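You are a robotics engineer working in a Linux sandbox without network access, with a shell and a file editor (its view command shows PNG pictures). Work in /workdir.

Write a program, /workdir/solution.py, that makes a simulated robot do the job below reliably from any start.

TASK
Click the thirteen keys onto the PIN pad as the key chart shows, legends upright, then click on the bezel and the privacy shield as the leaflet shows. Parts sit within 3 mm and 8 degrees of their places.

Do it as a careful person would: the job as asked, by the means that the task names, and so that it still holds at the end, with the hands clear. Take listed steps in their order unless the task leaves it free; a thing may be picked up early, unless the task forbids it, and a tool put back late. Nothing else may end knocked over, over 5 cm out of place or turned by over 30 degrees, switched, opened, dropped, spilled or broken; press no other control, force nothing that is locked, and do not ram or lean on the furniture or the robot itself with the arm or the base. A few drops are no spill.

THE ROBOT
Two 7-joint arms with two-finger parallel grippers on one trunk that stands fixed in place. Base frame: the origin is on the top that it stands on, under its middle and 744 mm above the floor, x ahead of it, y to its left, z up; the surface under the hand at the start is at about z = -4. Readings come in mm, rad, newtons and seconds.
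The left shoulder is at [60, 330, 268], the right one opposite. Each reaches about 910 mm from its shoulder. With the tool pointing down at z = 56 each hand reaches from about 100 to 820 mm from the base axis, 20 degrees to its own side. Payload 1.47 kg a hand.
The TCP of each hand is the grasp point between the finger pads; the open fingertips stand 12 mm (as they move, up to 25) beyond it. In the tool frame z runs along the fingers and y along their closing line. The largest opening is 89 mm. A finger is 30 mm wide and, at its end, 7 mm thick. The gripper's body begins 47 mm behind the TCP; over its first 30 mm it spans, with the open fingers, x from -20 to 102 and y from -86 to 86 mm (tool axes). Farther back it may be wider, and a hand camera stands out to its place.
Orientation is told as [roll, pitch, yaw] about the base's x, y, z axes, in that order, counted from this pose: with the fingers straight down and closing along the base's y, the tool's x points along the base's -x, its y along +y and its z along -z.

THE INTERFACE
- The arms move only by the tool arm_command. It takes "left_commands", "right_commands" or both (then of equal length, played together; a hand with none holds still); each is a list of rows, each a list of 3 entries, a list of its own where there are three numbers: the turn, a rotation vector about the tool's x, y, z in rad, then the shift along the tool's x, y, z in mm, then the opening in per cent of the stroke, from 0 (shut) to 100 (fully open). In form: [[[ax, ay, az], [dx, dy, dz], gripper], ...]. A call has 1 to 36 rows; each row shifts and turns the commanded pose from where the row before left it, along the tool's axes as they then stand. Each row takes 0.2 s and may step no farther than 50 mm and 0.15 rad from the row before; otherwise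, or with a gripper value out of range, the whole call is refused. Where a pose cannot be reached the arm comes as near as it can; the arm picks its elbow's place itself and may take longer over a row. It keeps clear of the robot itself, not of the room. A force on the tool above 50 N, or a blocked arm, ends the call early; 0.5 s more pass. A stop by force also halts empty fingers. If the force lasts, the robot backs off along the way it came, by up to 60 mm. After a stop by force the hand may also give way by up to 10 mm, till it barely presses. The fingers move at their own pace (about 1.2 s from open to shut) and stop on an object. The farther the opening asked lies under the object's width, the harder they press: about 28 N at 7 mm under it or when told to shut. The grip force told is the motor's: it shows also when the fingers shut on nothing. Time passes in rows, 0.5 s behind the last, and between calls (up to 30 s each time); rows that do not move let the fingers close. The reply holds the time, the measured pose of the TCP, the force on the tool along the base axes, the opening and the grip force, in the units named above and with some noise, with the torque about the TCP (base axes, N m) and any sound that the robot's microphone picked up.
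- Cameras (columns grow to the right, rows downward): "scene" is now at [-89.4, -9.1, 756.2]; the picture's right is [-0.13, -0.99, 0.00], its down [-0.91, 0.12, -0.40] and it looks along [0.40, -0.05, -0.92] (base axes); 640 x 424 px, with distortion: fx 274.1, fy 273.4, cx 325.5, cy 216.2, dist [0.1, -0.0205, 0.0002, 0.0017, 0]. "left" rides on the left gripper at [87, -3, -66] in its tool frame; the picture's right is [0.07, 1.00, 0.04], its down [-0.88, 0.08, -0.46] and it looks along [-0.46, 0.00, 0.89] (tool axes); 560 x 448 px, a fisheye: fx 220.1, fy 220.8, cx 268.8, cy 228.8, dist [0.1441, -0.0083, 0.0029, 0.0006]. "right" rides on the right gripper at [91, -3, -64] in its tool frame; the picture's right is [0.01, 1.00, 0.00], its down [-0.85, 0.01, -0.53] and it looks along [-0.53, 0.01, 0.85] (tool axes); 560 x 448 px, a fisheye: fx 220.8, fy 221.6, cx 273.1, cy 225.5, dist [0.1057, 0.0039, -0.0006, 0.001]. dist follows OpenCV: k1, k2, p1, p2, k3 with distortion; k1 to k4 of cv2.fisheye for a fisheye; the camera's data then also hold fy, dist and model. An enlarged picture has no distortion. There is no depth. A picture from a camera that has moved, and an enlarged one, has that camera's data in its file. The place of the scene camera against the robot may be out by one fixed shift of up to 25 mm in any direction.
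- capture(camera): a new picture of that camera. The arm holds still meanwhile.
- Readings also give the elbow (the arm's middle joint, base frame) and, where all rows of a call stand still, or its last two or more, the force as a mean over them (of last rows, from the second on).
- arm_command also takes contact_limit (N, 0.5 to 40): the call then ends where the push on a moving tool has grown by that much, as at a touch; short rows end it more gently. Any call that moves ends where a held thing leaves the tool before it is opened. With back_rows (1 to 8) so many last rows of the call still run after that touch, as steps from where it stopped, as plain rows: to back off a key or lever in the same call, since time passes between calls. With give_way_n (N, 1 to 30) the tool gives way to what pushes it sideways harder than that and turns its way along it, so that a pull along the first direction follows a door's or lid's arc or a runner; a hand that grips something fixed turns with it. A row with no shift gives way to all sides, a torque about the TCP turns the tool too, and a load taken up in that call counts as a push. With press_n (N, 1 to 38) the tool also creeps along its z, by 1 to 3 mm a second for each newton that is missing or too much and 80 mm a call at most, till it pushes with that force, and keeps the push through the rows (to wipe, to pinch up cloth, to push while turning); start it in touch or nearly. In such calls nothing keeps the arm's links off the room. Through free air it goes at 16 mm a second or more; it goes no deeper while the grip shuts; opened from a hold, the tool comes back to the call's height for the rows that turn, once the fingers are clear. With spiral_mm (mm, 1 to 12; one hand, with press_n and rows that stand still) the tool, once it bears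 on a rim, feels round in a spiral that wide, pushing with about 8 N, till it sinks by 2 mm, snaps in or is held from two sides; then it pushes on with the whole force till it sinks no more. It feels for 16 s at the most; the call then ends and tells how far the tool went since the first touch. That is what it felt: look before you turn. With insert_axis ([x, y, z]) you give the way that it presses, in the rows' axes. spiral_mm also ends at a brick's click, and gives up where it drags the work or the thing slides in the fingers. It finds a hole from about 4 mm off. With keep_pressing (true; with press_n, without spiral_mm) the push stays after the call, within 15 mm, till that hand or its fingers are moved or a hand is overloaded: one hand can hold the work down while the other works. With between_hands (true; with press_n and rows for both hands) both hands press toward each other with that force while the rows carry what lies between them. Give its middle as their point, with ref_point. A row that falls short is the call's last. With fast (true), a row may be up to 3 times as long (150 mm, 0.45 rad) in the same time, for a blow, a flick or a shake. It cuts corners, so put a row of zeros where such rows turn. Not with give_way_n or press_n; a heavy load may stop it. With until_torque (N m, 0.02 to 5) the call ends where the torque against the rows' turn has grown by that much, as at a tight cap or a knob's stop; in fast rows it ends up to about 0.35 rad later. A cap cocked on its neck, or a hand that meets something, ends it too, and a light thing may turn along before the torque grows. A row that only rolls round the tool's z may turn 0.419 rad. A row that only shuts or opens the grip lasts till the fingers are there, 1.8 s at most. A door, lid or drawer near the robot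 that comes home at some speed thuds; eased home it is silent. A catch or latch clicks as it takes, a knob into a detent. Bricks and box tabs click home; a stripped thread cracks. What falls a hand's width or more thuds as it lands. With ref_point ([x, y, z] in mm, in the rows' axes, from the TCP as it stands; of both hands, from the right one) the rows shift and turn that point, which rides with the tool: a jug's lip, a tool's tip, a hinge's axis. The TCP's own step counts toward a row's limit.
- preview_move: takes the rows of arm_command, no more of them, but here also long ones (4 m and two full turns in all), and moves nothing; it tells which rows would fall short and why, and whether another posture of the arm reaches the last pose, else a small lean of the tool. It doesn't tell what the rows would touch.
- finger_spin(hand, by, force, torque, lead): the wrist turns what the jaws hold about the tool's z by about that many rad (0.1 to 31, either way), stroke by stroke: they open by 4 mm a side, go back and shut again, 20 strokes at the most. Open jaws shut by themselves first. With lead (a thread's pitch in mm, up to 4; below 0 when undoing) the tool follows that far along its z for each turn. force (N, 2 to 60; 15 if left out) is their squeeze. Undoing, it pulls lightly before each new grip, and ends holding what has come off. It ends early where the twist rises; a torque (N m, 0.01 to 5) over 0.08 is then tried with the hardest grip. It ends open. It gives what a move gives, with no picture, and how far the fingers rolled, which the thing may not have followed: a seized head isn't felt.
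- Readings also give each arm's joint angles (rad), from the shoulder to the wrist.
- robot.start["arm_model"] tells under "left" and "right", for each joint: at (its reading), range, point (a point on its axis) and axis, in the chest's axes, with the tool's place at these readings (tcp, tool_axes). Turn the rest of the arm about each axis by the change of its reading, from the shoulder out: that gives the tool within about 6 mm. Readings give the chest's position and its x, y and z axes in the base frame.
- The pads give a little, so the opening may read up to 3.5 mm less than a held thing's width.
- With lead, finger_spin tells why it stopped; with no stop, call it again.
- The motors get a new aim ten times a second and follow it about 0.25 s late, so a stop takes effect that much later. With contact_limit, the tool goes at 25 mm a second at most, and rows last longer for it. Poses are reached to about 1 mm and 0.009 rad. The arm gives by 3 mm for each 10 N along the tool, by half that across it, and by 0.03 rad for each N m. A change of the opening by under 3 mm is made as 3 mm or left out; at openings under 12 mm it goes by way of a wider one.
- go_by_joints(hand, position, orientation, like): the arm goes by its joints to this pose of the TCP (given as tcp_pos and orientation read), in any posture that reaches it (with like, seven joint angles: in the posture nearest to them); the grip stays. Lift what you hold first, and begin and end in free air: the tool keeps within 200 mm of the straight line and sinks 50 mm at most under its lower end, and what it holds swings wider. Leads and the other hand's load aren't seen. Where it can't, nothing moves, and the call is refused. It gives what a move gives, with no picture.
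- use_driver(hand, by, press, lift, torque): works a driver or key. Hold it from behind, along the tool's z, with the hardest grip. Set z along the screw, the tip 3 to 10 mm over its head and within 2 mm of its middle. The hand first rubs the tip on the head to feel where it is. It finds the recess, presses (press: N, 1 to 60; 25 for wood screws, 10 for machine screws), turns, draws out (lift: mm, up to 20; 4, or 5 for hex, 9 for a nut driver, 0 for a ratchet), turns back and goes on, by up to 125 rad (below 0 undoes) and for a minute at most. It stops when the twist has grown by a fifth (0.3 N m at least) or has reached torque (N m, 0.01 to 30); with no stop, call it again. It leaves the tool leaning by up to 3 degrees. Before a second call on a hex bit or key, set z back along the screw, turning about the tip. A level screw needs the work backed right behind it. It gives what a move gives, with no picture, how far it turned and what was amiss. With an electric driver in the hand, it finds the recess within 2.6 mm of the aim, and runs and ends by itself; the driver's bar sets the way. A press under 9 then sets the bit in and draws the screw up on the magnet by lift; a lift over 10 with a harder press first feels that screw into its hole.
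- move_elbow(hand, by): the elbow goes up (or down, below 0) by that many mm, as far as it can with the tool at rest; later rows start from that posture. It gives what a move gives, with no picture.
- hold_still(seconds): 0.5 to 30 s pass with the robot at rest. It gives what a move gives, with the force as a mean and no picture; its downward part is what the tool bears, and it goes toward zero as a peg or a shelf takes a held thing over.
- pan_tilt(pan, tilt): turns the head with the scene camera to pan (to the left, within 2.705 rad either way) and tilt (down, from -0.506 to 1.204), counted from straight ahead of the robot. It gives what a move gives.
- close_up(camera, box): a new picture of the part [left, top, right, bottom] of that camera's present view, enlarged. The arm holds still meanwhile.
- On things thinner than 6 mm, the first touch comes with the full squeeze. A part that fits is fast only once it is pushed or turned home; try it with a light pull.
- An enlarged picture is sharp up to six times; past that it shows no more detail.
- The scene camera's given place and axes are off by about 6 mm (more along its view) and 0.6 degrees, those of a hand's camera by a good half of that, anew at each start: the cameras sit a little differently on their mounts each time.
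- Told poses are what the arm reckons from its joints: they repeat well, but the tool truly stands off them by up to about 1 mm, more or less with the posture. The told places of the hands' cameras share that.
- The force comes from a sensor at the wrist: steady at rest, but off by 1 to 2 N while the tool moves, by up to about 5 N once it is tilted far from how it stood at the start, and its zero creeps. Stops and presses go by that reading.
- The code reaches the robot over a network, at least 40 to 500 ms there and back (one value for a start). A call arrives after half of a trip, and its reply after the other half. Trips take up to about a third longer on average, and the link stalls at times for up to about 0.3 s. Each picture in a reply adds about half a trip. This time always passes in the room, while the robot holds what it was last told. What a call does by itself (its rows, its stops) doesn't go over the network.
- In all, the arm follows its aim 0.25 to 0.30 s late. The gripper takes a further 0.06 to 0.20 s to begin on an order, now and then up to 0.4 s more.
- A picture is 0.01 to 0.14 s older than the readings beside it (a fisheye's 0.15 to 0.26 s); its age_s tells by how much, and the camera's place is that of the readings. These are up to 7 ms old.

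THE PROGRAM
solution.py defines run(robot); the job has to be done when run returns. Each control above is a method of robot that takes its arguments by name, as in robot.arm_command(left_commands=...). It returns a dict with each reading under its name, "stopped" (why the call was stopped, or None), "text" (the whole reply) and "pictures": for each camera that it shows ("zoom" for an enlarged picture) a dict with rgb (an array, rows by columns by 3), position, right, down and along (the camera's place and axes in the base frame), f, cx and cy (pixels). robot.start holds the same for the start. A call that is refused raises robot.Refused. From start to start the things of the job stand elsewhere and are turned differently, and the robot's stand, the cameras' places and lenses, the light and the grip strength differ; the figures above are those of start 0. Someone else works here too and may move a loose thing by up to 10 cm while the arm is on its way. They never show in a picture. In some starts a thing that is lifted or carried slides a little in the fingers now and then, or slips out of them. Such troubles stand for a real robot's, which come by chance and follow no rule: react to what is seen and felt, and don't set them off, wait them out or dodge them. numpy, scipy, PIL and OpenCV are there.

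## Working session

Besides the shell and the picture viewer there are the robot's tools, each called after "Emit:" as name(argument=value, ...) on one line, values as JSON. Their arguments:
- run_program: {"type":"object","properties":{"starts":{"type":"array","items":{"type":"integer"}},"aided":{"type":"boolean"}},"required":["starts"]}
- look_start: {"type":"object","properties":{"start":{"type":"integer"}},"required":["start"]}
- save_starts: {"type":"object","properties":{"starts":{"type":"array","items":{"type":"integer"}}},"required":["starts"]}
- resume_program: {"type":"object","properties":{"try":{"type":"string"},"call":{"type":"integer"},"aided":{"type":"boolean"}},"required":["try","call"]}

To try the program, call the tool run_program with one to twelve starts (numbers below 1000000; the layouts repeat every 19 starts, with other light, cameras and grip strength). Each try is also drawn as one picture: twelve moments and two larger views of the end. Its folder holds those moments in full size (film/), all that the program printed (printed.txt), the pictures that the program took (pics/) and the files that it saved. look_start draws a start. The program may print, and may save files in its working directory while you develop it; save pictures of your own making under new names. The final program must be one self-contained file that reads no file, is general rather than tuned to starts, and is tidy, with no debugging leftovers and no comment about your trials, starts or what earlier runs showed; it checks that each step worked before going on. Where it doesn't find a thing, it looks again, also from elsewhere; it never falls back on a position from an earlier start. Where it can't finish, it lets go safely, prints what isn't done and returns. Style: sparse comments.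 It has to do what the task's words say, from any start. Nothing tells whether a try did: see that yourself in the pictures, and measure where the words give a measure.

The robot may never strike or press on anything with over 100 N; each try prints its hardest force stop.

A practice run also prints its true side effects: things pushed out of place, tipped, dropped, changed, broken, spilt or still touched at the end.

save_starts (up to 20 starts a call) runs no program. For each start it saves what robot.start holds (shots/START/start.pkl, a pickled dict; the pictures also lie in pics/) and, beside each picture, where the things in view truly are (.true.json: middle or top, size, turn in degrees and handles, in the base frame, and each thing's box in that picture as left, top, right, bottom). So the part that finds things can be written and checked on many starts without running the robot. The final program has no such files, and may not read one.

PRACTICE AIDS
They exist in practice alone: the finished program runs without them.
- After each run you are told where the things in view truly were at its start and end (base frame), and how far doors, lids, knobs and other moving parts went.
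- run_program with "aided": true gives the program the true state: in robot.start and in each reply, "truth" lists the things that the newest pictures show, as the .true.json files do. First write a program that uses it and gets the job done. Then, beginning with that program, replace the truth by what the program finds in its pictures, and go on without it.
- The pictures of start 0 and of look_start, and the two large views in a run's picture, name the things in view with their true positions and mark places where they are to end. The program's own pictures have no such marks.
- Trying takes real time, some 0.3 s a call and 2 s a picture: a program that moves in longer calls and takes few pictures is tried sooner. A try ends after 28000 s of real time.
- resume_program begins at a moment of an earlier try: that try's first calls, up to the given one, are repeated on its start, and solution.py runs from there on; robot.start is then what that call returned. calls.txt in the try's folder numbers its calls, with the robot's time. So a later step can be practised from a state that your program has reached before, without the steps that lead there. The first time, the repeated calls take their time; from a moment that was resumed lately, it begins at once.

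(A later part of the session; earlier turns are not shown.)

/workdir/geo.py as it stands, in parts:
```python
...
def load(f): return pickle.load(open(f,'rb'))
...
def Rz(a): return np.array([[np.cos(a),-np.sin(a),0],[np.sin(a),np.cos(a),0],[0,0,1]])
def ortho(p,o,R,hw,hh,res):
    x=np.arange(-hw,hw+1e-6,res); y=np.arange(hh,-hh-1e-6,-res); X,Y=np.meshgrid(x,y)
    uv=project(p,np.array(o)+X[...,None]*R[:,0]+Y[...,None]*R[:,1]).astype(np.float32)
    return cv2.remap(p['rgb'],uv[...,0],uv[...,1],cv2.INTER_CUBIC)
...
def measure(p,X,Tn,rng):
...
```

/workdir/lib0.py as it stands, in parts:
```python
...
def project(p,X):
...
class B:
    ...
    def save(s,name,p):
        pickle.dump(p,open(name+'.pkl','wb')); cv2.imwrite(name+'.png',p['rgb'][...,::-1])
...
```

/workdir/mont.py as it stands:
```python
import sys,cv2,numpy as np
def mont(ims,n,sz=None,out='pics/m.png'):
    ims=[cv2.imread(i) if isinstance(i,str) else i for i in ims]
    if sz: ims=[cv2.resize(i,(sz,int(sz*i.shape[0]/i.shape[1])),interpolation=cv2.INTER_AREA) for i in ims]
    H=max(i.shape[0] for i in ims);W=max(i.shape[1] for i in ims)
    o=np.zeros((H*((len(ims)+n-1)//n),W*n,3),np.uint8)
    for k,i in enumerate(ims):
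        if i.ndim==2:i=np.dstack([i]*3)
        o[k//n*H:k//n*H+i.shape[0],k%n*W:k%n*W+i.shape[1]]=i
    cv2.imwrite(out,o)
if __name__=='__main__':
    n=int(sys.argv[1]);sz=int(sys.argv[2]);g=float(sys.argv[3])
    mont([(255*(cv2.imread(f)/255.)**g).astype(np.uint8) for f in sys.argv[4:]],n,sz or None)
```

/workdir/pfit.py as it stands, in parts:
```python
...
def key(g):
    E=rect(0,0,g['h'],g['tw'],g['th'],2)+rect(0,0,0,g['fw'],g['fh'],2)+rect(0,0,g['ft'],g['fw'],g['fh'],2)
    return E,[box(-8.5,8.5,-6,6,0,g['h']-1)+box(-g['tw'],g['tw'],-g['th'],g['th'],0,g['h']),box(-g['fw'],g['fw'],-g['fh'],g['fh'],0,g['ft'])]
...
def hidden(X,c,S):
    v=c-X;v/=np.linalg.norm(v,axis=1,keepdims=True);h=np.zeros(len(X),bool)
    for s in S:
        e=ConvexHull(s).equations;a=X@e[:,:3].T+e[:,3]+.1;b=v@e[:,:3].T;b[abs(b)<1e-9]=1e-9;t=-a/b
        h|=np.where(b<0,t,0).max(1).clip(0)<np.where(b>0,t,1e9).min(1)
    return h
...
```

View /workdir/pics/m.png

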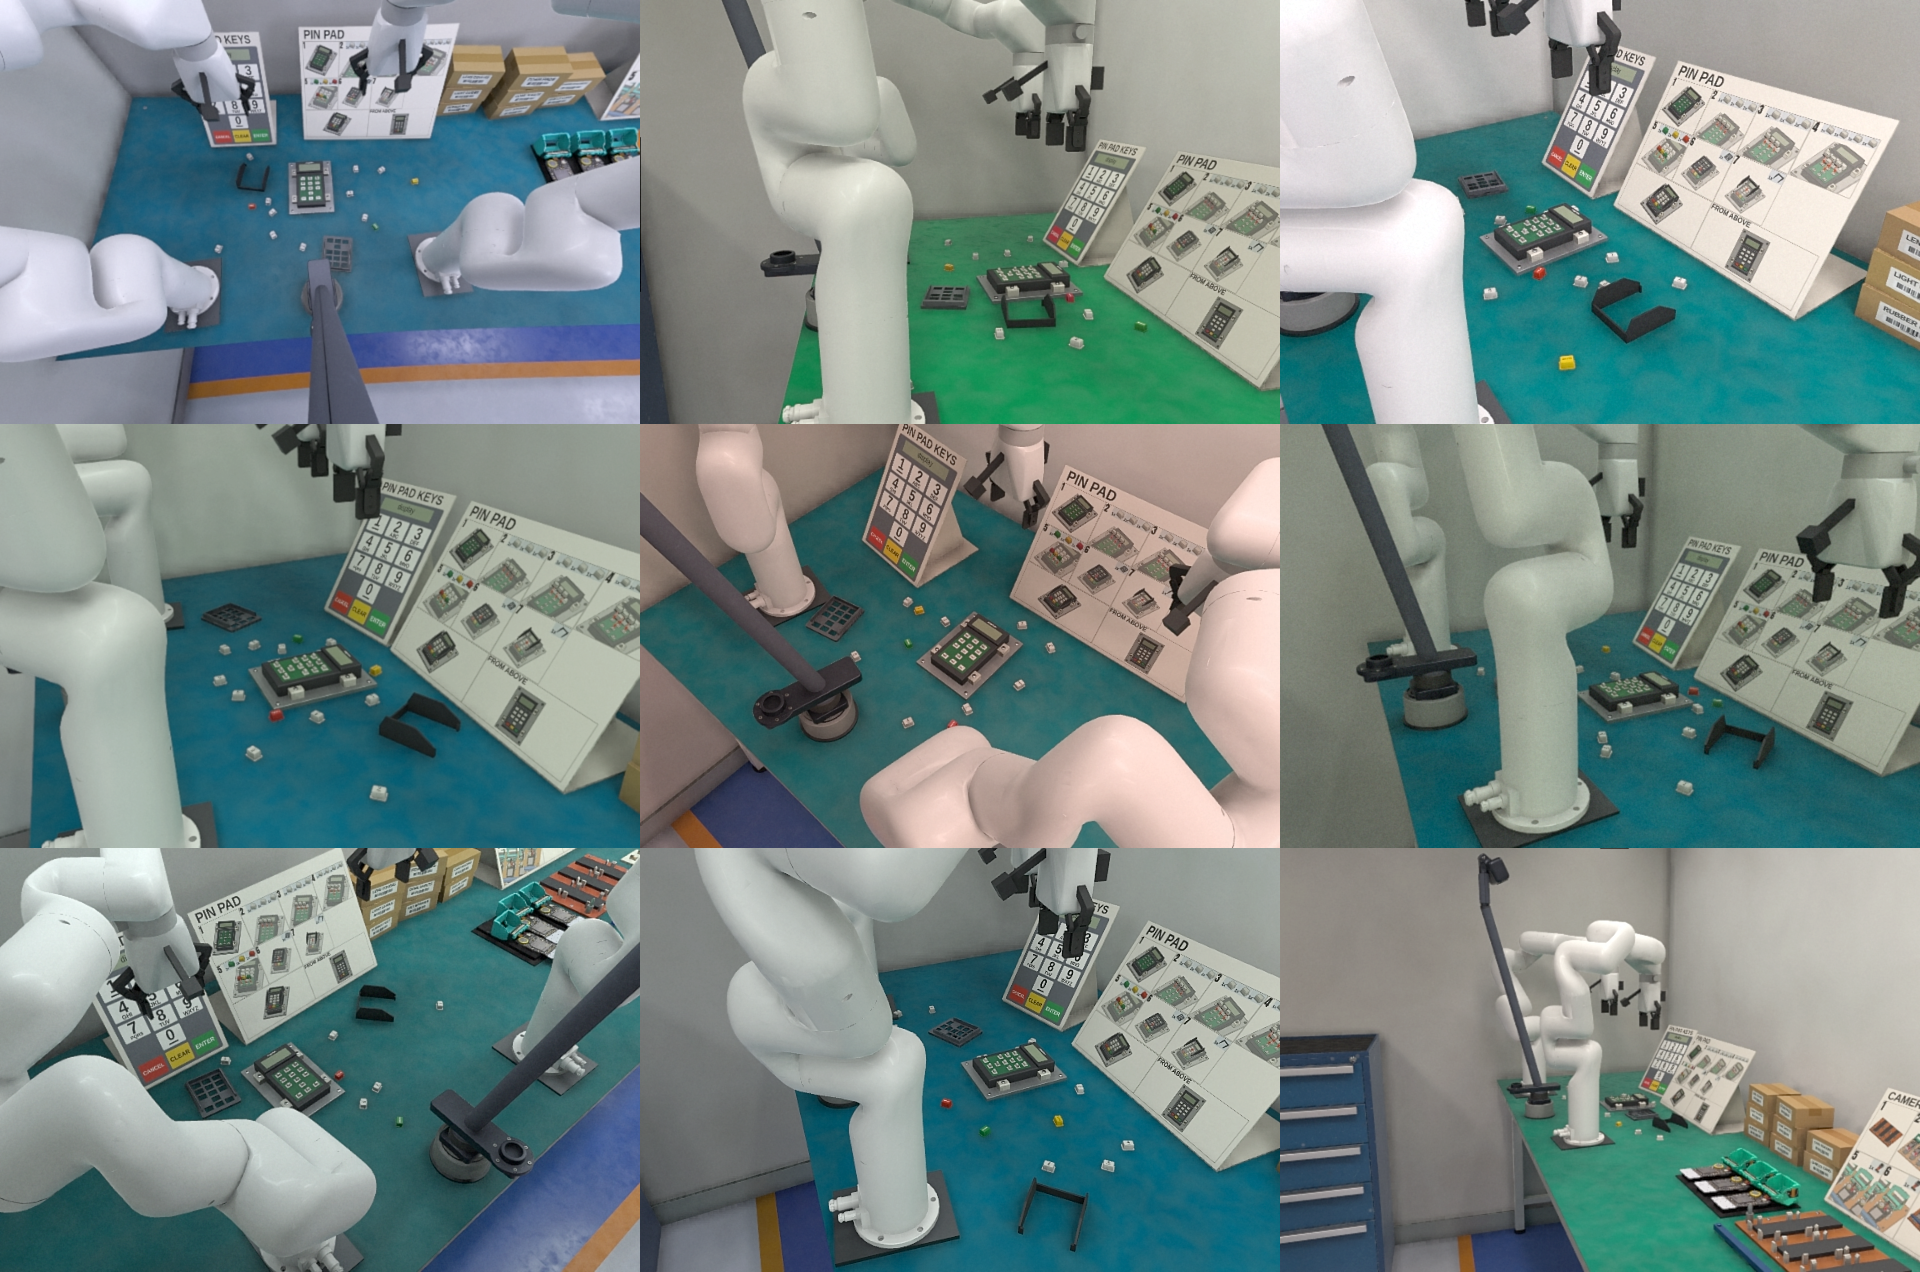

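```bash
cd /workdir && python3 -c "
from geo import *
S={i:load(f'shots/{i}/start.pkl')['pictures']['scene'] for i in range(9)}
def T(n,o):
    s=least_squares(lambda X:np.concatenate([project(S[i],X)-uv for i,uv in o.items()]),[0,0,100.]);print(n,s.x.round(),s.fun.round())
T('tip',{4:(217,241),5:(192,230),6:(440,250),8:(278,239)})
T('ring',{4:(137,279),5:(99,235),6:(515,305),8:(237,236)})
T('tubefoot',{4:(174,262),5:(151,229),6:(478,268),8:(254,236)})
T('base',{4:(191,293),5:(156,293),6:(458,313),8:(261,266)})
"; sed -n '15,48p' runs/005_start0/printed.txt | cut -c1-110; tail -3 runs/005_start0/calls.txt | cut -c1-200; cat runs/004_start0/pics/032_zoom.json; cat runs/004_start0/pics/000_left.json
```

```text
tip [ 64.   0. 100.] [-5.  9. -0. -2. -7. -4.  2. -2.]
ring [-87.  -2. 116.] [-9.  9.  0. -1. -9. -6.  1. -0.]
tubefoot [-13.  -9. 118.] [-2.  7. -4. -2. -6. -2.  5. -2.]
base [-8.  3. -9.] [-5.  7. -1. -2. -7. -5. -1.  2.]
go [368.9, -236.0, 101.2] [-0.002, -0.007, 2.038] F [0.3, -0.4, 0.0] g 23.2 0.0 q [0.2, -0.28, 0.1, 2.73, 0.05
go [367.3, -236.0, 48.3] [-0.001, -0.002, 2.042] F [0.3, -0.3, 0.3] g 23.2 0.0 q [0.18, -0.11, 0.12, 2.78, 0.0
go [367.2, -236.0, 29.6] [-0.001, -0.002, 2.04] F [-0.1, -0.5, 0.2] g 23.2 0.0 q [0.18, -0.04, 0.12, 2.78, 0.0
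close [367.2, -236.1, 29.4] [-0.001, -0.002, 2.042] F [-0.2, -0.6, 0.3] g 12.0 27.9 q [0.18, -0.04, 0.12, 2.78
go [367.1, -236.5, 80.7] [-0.001, -0.002, 2.04] F [0.2, -0.6, 0.0] g 12.0 27.8 q [0.19, -0.22, 0.12, 2.76, 0.0
go [348.9, -5.5, 80.9] [0.002, -0.001, -1.646] F [0.1, -0.5, 0.0] g 11.6 27.8 q [0.54, 0.13, 0.31, 2.36, -0.07
go [348.8, -6.0, 72.6] [0.002, -0.002, -1.649] F [-0.2, -0.3, -0.1] g 11.6 28.2 q [0.54, 0.15, 0.3, 2.37, -0.0
insert [349.3, -5.3, 60.5] [0.002, -0.002, -1.649] F [1.0, 1.9, -1.5] g 12.0 28.2 q [0.54, 0.18, 0.3, 2.37, -0
open [349.1, -6.4, 61.5] [0.002, -0.002, -1.649] F [0.2, -0.7, 0.2] g 22.8 0.0 q [0.54, 0.18, 0.3, 2.37, -0.1,
go [348.9, -5.9, 75.4] [0.002, -0.002, -1.649] F [-0.2, -0.7, -0.3] g 22.8 0.2 q [0.54, 0.14, 0.31, 2.37, -0.0
go [349.1, -6.0, 75.2] [0.002, -0.002, -1.649] F [-0.1, -0.7, 0.1] g 0.0 22.1 q [0.54, 0.14, 0.3, 2.37, -0.08,
touch [348.4, -6.0, 63.0] [0.002, -0.002, -1.649] F [0.0, -0.4, 0.5] g 0.0 21.7 q [0.54, 0.18, 0.3, 2.37, -0.1
press5 [348.5, -6.0, 62.9] [0.002, -0.002, -1.649] F [-1.4, -2.2, 4.9] g 0.0 21.9 q [0.54, 0.18, 0.3, 2.37, -0
press10 [348.6, -5.9, 62.8] [0.002, -0.003, -1.649] F [-3.1, -4.2, 9.8] g 0.0 22.3 q [0.54, 0.18, 0.3, 2.37, -
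press18 [348.7, -5.9, 62.6] [0.002, -0.003, -1.649] F [-6.0, -7.5, 18.8] g 0.0 22.5 q [0.54, 0.18, 0.3, 2.37, 
press26 [348.8, -5.8, 62.5] [0.001, -0.005, -1.649] F [-8.6, -10.3, 26.1] g 0.0 22.3 q [0.54, 0.18, 0.3, 2.37,
press34 [349.1, -5.9, 62.4] [0.001, -0.005, -1.649] F [-11.2, -13.2, 33.5] g 0.0 22.2 q [0.54, 0.18, 0.3, 2.37
go [349.3, -5.8, 62.8] [0.002, 0.004, -1.651] F [-1.5, -2.2, 6.0] g 0.0 22.3 q [0.53, 0.18, 0.3, 2.37, -0.09, 
touch [349.3, -5.6, 62.6] [0.0, 0.002, -1.651] F [-0.2, -1.0, 1.4] g 0.0 22.4 q [0.53, 0.18, 0.3, 2.37, -0.09,
go [348.6, -6.2, 100.2] [0.0, 0.002, -1.651] F [0.0, -0.9, 0.1] g 22.8 0.0 q [0.52, 0.08, 0.32, 2.35, -0.04, 0
go [381.8, -154.4, 100.3] [0.002, 0.002, -1.625] F [0.0, -0.6, -0.1] g 28.0 0.1 q [0.35, -0.13, 0.15, 2.59, 0.
go [381.6, -155.1, 47.5] [0.0, 0.002, -1.625] F [-0.1, -0.9, -0.1] g 28.0 0.1 q [0.34, 0.03, 0.15, 2.62, -0.0,
go [381.7, -154.6, 28.3] [0.0, 0.002, -1.625] F [-0.1, -0.6, 0.1] g 28.0 0.0 q [0.34, 0.09, 0.15, 2.63, -0.03,
close [381.8, -154.5, 28.5] [0.002, 0.002, -1.625] F [0.0, -0.7, 0.0] g 16.8 27.9 q [0.34, 0.09, 0.15, 2.63, -
go [381.3, -155.0, 80.1] [0.0, 0.002, -1.625] F [0.0, -0.6, -0.3] g 16.8 27.9 q [0.34, -0.08, 0.16, 2.61, 0.02
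go [333.7, 17.2, 80.0] [0.002, -0.002, 3.068] F [-0.2, -0.5, 0.0] g 16.8 27.6 q [0.57, 0.16, 0.33, 2.33, -0.08
go [333.9, 16.5, 72.7] [0.002, -0.002, 3.068] F [0.1, -0.7, 0.1] g 16.8 27.9 q [0.58, 0.18, 0.32, 2.34, -0.09,
insert [334.4, 18.3, 63.0] [0.0, 0.0, 3.07] F [0.5, 1.9, 0.0] g 16.8 27.4 q [0.58, 0.2, 0.32, 2.34, -0.11, 0.6
open [334.2, 17.3, 63.5] [-0.002, 0.0, 3.061] F [0.2, 0.5, 1.1] g 28.0 0.0 q [0.58, 0.2, 0.32, 2.34, -0.11, 0.
go [333.2, 16.8, 74.4] [0.0, 0.0, 3.061] F [0.0, -0.5, -0.3] g 28.0 0.0 q [0.58, 0.17, 0.33, 2.34, -0.09, 0.64
go [333.4, 17.2, 75.2] [0.0, 0.0, 3.061] F [0.3, -0.5, -0.2] g 0.0 21.9 q [0.57, 0.17, 0.33, 2.34, -0.09, 0.65
touch [334.0, 17.6, 63.9] [0.0, 0.0, 3.061] F [0.3, -0.9, 1.1] g 0.0 22.1 q [0.58, 0.2, 0.32, 2.34, -0.1, 0.62
press5 [334.2, 17.6, 63.7] [-0.002, 0.0, 3.063] F [-0.7, -0.5, 4.6] g 0.0 22.1 q [0.58, 0.2, 0.32, 2.34, -0.1,
press10 [334.0, 17.6, 62.6] [0.0, 0.0, 3.061] F [-3.1, -4.8, 11.9] g 0.0 21.9 q [0.58, 0.2, 0.32, 2.34, -0.11,
120 211.2 s arm_command
121 212.8 s arm_command
122 213.1 s close_up
{"position": [309.5, -302.3, 97.8], "right": [-0.0119, 0.9999, 0.0032], "down": [0.8509, 0.0085, 0.5252], "along": [0.5252, 0.0089, -0.851], "f": 336.7, "cx": 287.6, "cy": 126.6, "age_s": 0.226}{"position": [339.9, 174.3, 310.0], "right": [-0.0764, 0.9964, -0.0379], "down": [0.884, 0.0852, 0.4596], "along": [0.4611, 0.0016, -0.8873], "f": 220.1, "cx": 268.8, "cy": 228.8, "fy": 220.8, "dist": [0.1441, -0.0083, 0.0029, 0.0006], "model": "fisheye", "age_s": 0.245}
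```

```bash
cd /workdir && python3 mont.py 4 420 0.7 runs/005_start0/eight_{hover,held,over,in}.png runs/005_start0/four_{hover,held,over}.png runs/004_start0/f19.png
```

```text
(no output)
```

View /workdir/pics/m.png

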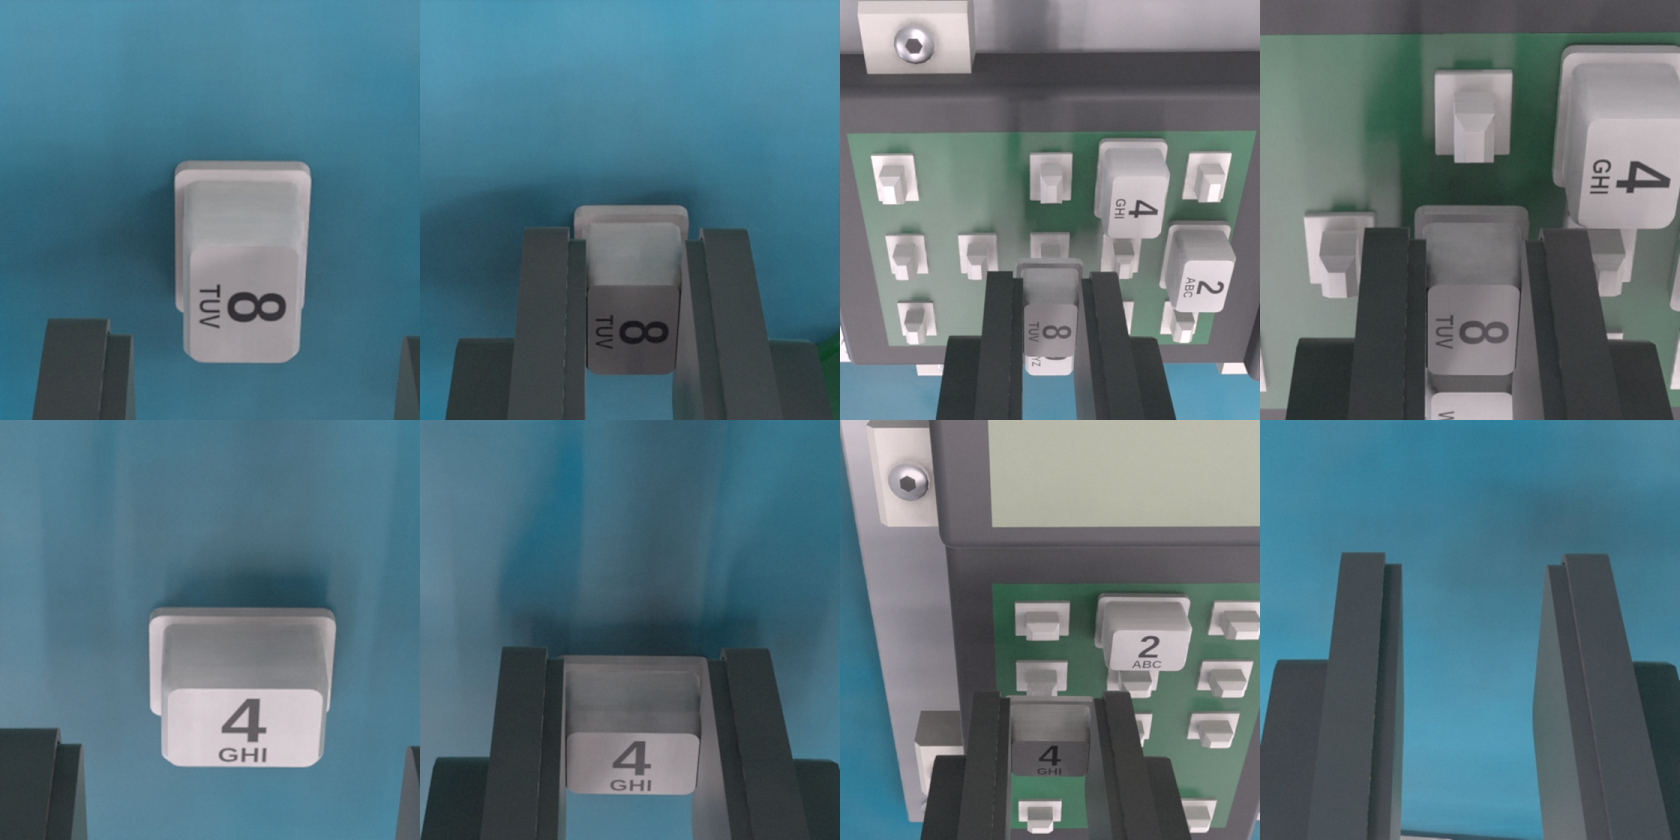

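```bash
cd /workdir && cat > mkleg.py <<'E'
from geo import *
import json,zlib,base64
T={t['name'].split()[-2]:t for t in json.load(open('shots/0/pics/000_scene.true.json'))['things']}
names='one two three four five six seven eight nine zero cancel clear enter'.split()
import pfit,os
E,S=pfit.key(dict(h=11,tw=7.8,th=5.3,fw=10,fh=7,ft=1.4));E=np.array(E,float)
fr=np.linspace(0,1,14)[:,None]
X=np.vstack([a+fr*(b-a) for a,b in E]);Tn=np.vstack([np.tile((b-a)/np.linalg.norm(b-a),(14,1)) for a,b in E])
ims=[];bits=[]
for n in names:
    f=f'runs/005_start0/key_{n}.pkl'
    p=load(f if os.path.exists(f) else f'runs/003_start0/key_{n}.pkl');c=np.array(T[n]['centre']);c[2]=-4
    im=cv2.GaussianBlur(p['rgb'].astype(np.float32),(0,0),2.5);gx,gy=cv2.Sobel(im,-1,1,0),cv2.Sobel(im,-1,0,1)
    yaw=np.radians(T[n]['yaw']);R=Rz(yaw);vis=~pfit.hidden(X,R.T@(p['position']-c),S);best=(0,0)
    for dx in np.arange(-9,9,.4):
        for dy in np.arange(-9,9,.4):
            W=X[vis]@R.T+c+[dx,dy,0];uv=project(p,W);t=project(p,W+Tn[vis]@R.T)-uv;t/=np.linalg.norm(t,axis=1,keepdims=True);u,v=np.clip(uv.round().astype(int),0,559).T
            s=np.sqrt(np.linalg.norm(gx[v,u]*t[:,1:]-gy[v,u]*t[:,:1],axis=1)).mean()
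            if s>best[0]:best=(s,c+[dx,dy,0])
    x=np.r_[best[1],yaw]
    for rng,sel in[(8,vis),(5,vis),(4,vis),(4,X[:,2]>10),(3,X[:,2]>10),(2,X[:,2]>10)]:
        m,nn,ok=measure(p,X@Rz(x[3]).T+x[:3],Tn@Rz(x[3]).T,rng);ok&=sel;x0=x.copy()
        x=least_squares(lambda x:np.r_[((project(p,X@Rz(x[3]).T+x[:3])-m)*nn).sum(1)[ok],(x-x0)*[1,1,.3,10]],x,loss='soft_l1',f_scale=.5).x
    print(n,(x[:3]-c).round(1),np.degrees(x[3]-yaw).round(1),ok.sum())
    o=ortho(p,x[:3]+[0,0,11],Rz(x[3]),9.975,6.975,.05);g=cv2.cvtColor(o,cv2.COLOR_RGB2GRAY)[140-96:140+96,200-144:200+144].astype(np.float32)
    g=cv2.resize(g,(96,64),interpolation=cv2.INTER_AREA);bg=np.median(g);fg=np.percentile(g,98 if n in('cancel','enter') else 1.5)
    b=(g-bg)/(fg-bg)>.5;bits.append(b)
    o=o[...,::-1].copy();cv2.rectangle(o,(200-156,140-106),(200+155,140+105),(255,0,255),1)
    ims.append(np.vstack([o,cv2.cvtColor(cv2.copyMakeBorder(cv2.resize(b.astype(np.uint8)*255,(288,192),interpolation=0),4,4,56,56,0,value=90),8)]))
mont(ims,5,300)
bits=np.array(bits);np.save('legends.npy',bits);print(len(base64.b64encode(zlib.compress(np.packbits(bits).tobytes(),9))))
E
python3 mkleg.py
```

```text
one [-1.9 -1.7 -0.3] 0.5 56
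two [ 3.8 -1.1  5.1] 0.5 56
three [-2.8 -2.2 -0.1] -0.1 56
four [ 4.3 -1.7  5.3] 0.1 56
five [ 3.3 -3.1  5.3] 0.3 56
six [-1.9 -3.2  4.5] 0.4 42
seven [-2.5 -2.1  0.3] 0.5 56
eight [ 4.2 -1.3  4.8] 0.2 56
nine [ 3.5 -1.1  5. ] 0.5 56
zero [-1.5 -1.8  0.1] 0.5 56
cancel [-2.5 -2.4  0.2] 0.2 56
clear [ 3.8 -0.9  4.9] 0.4 56
enter [ 4.2 -1.1  5.7] 0.1 56
2056
```

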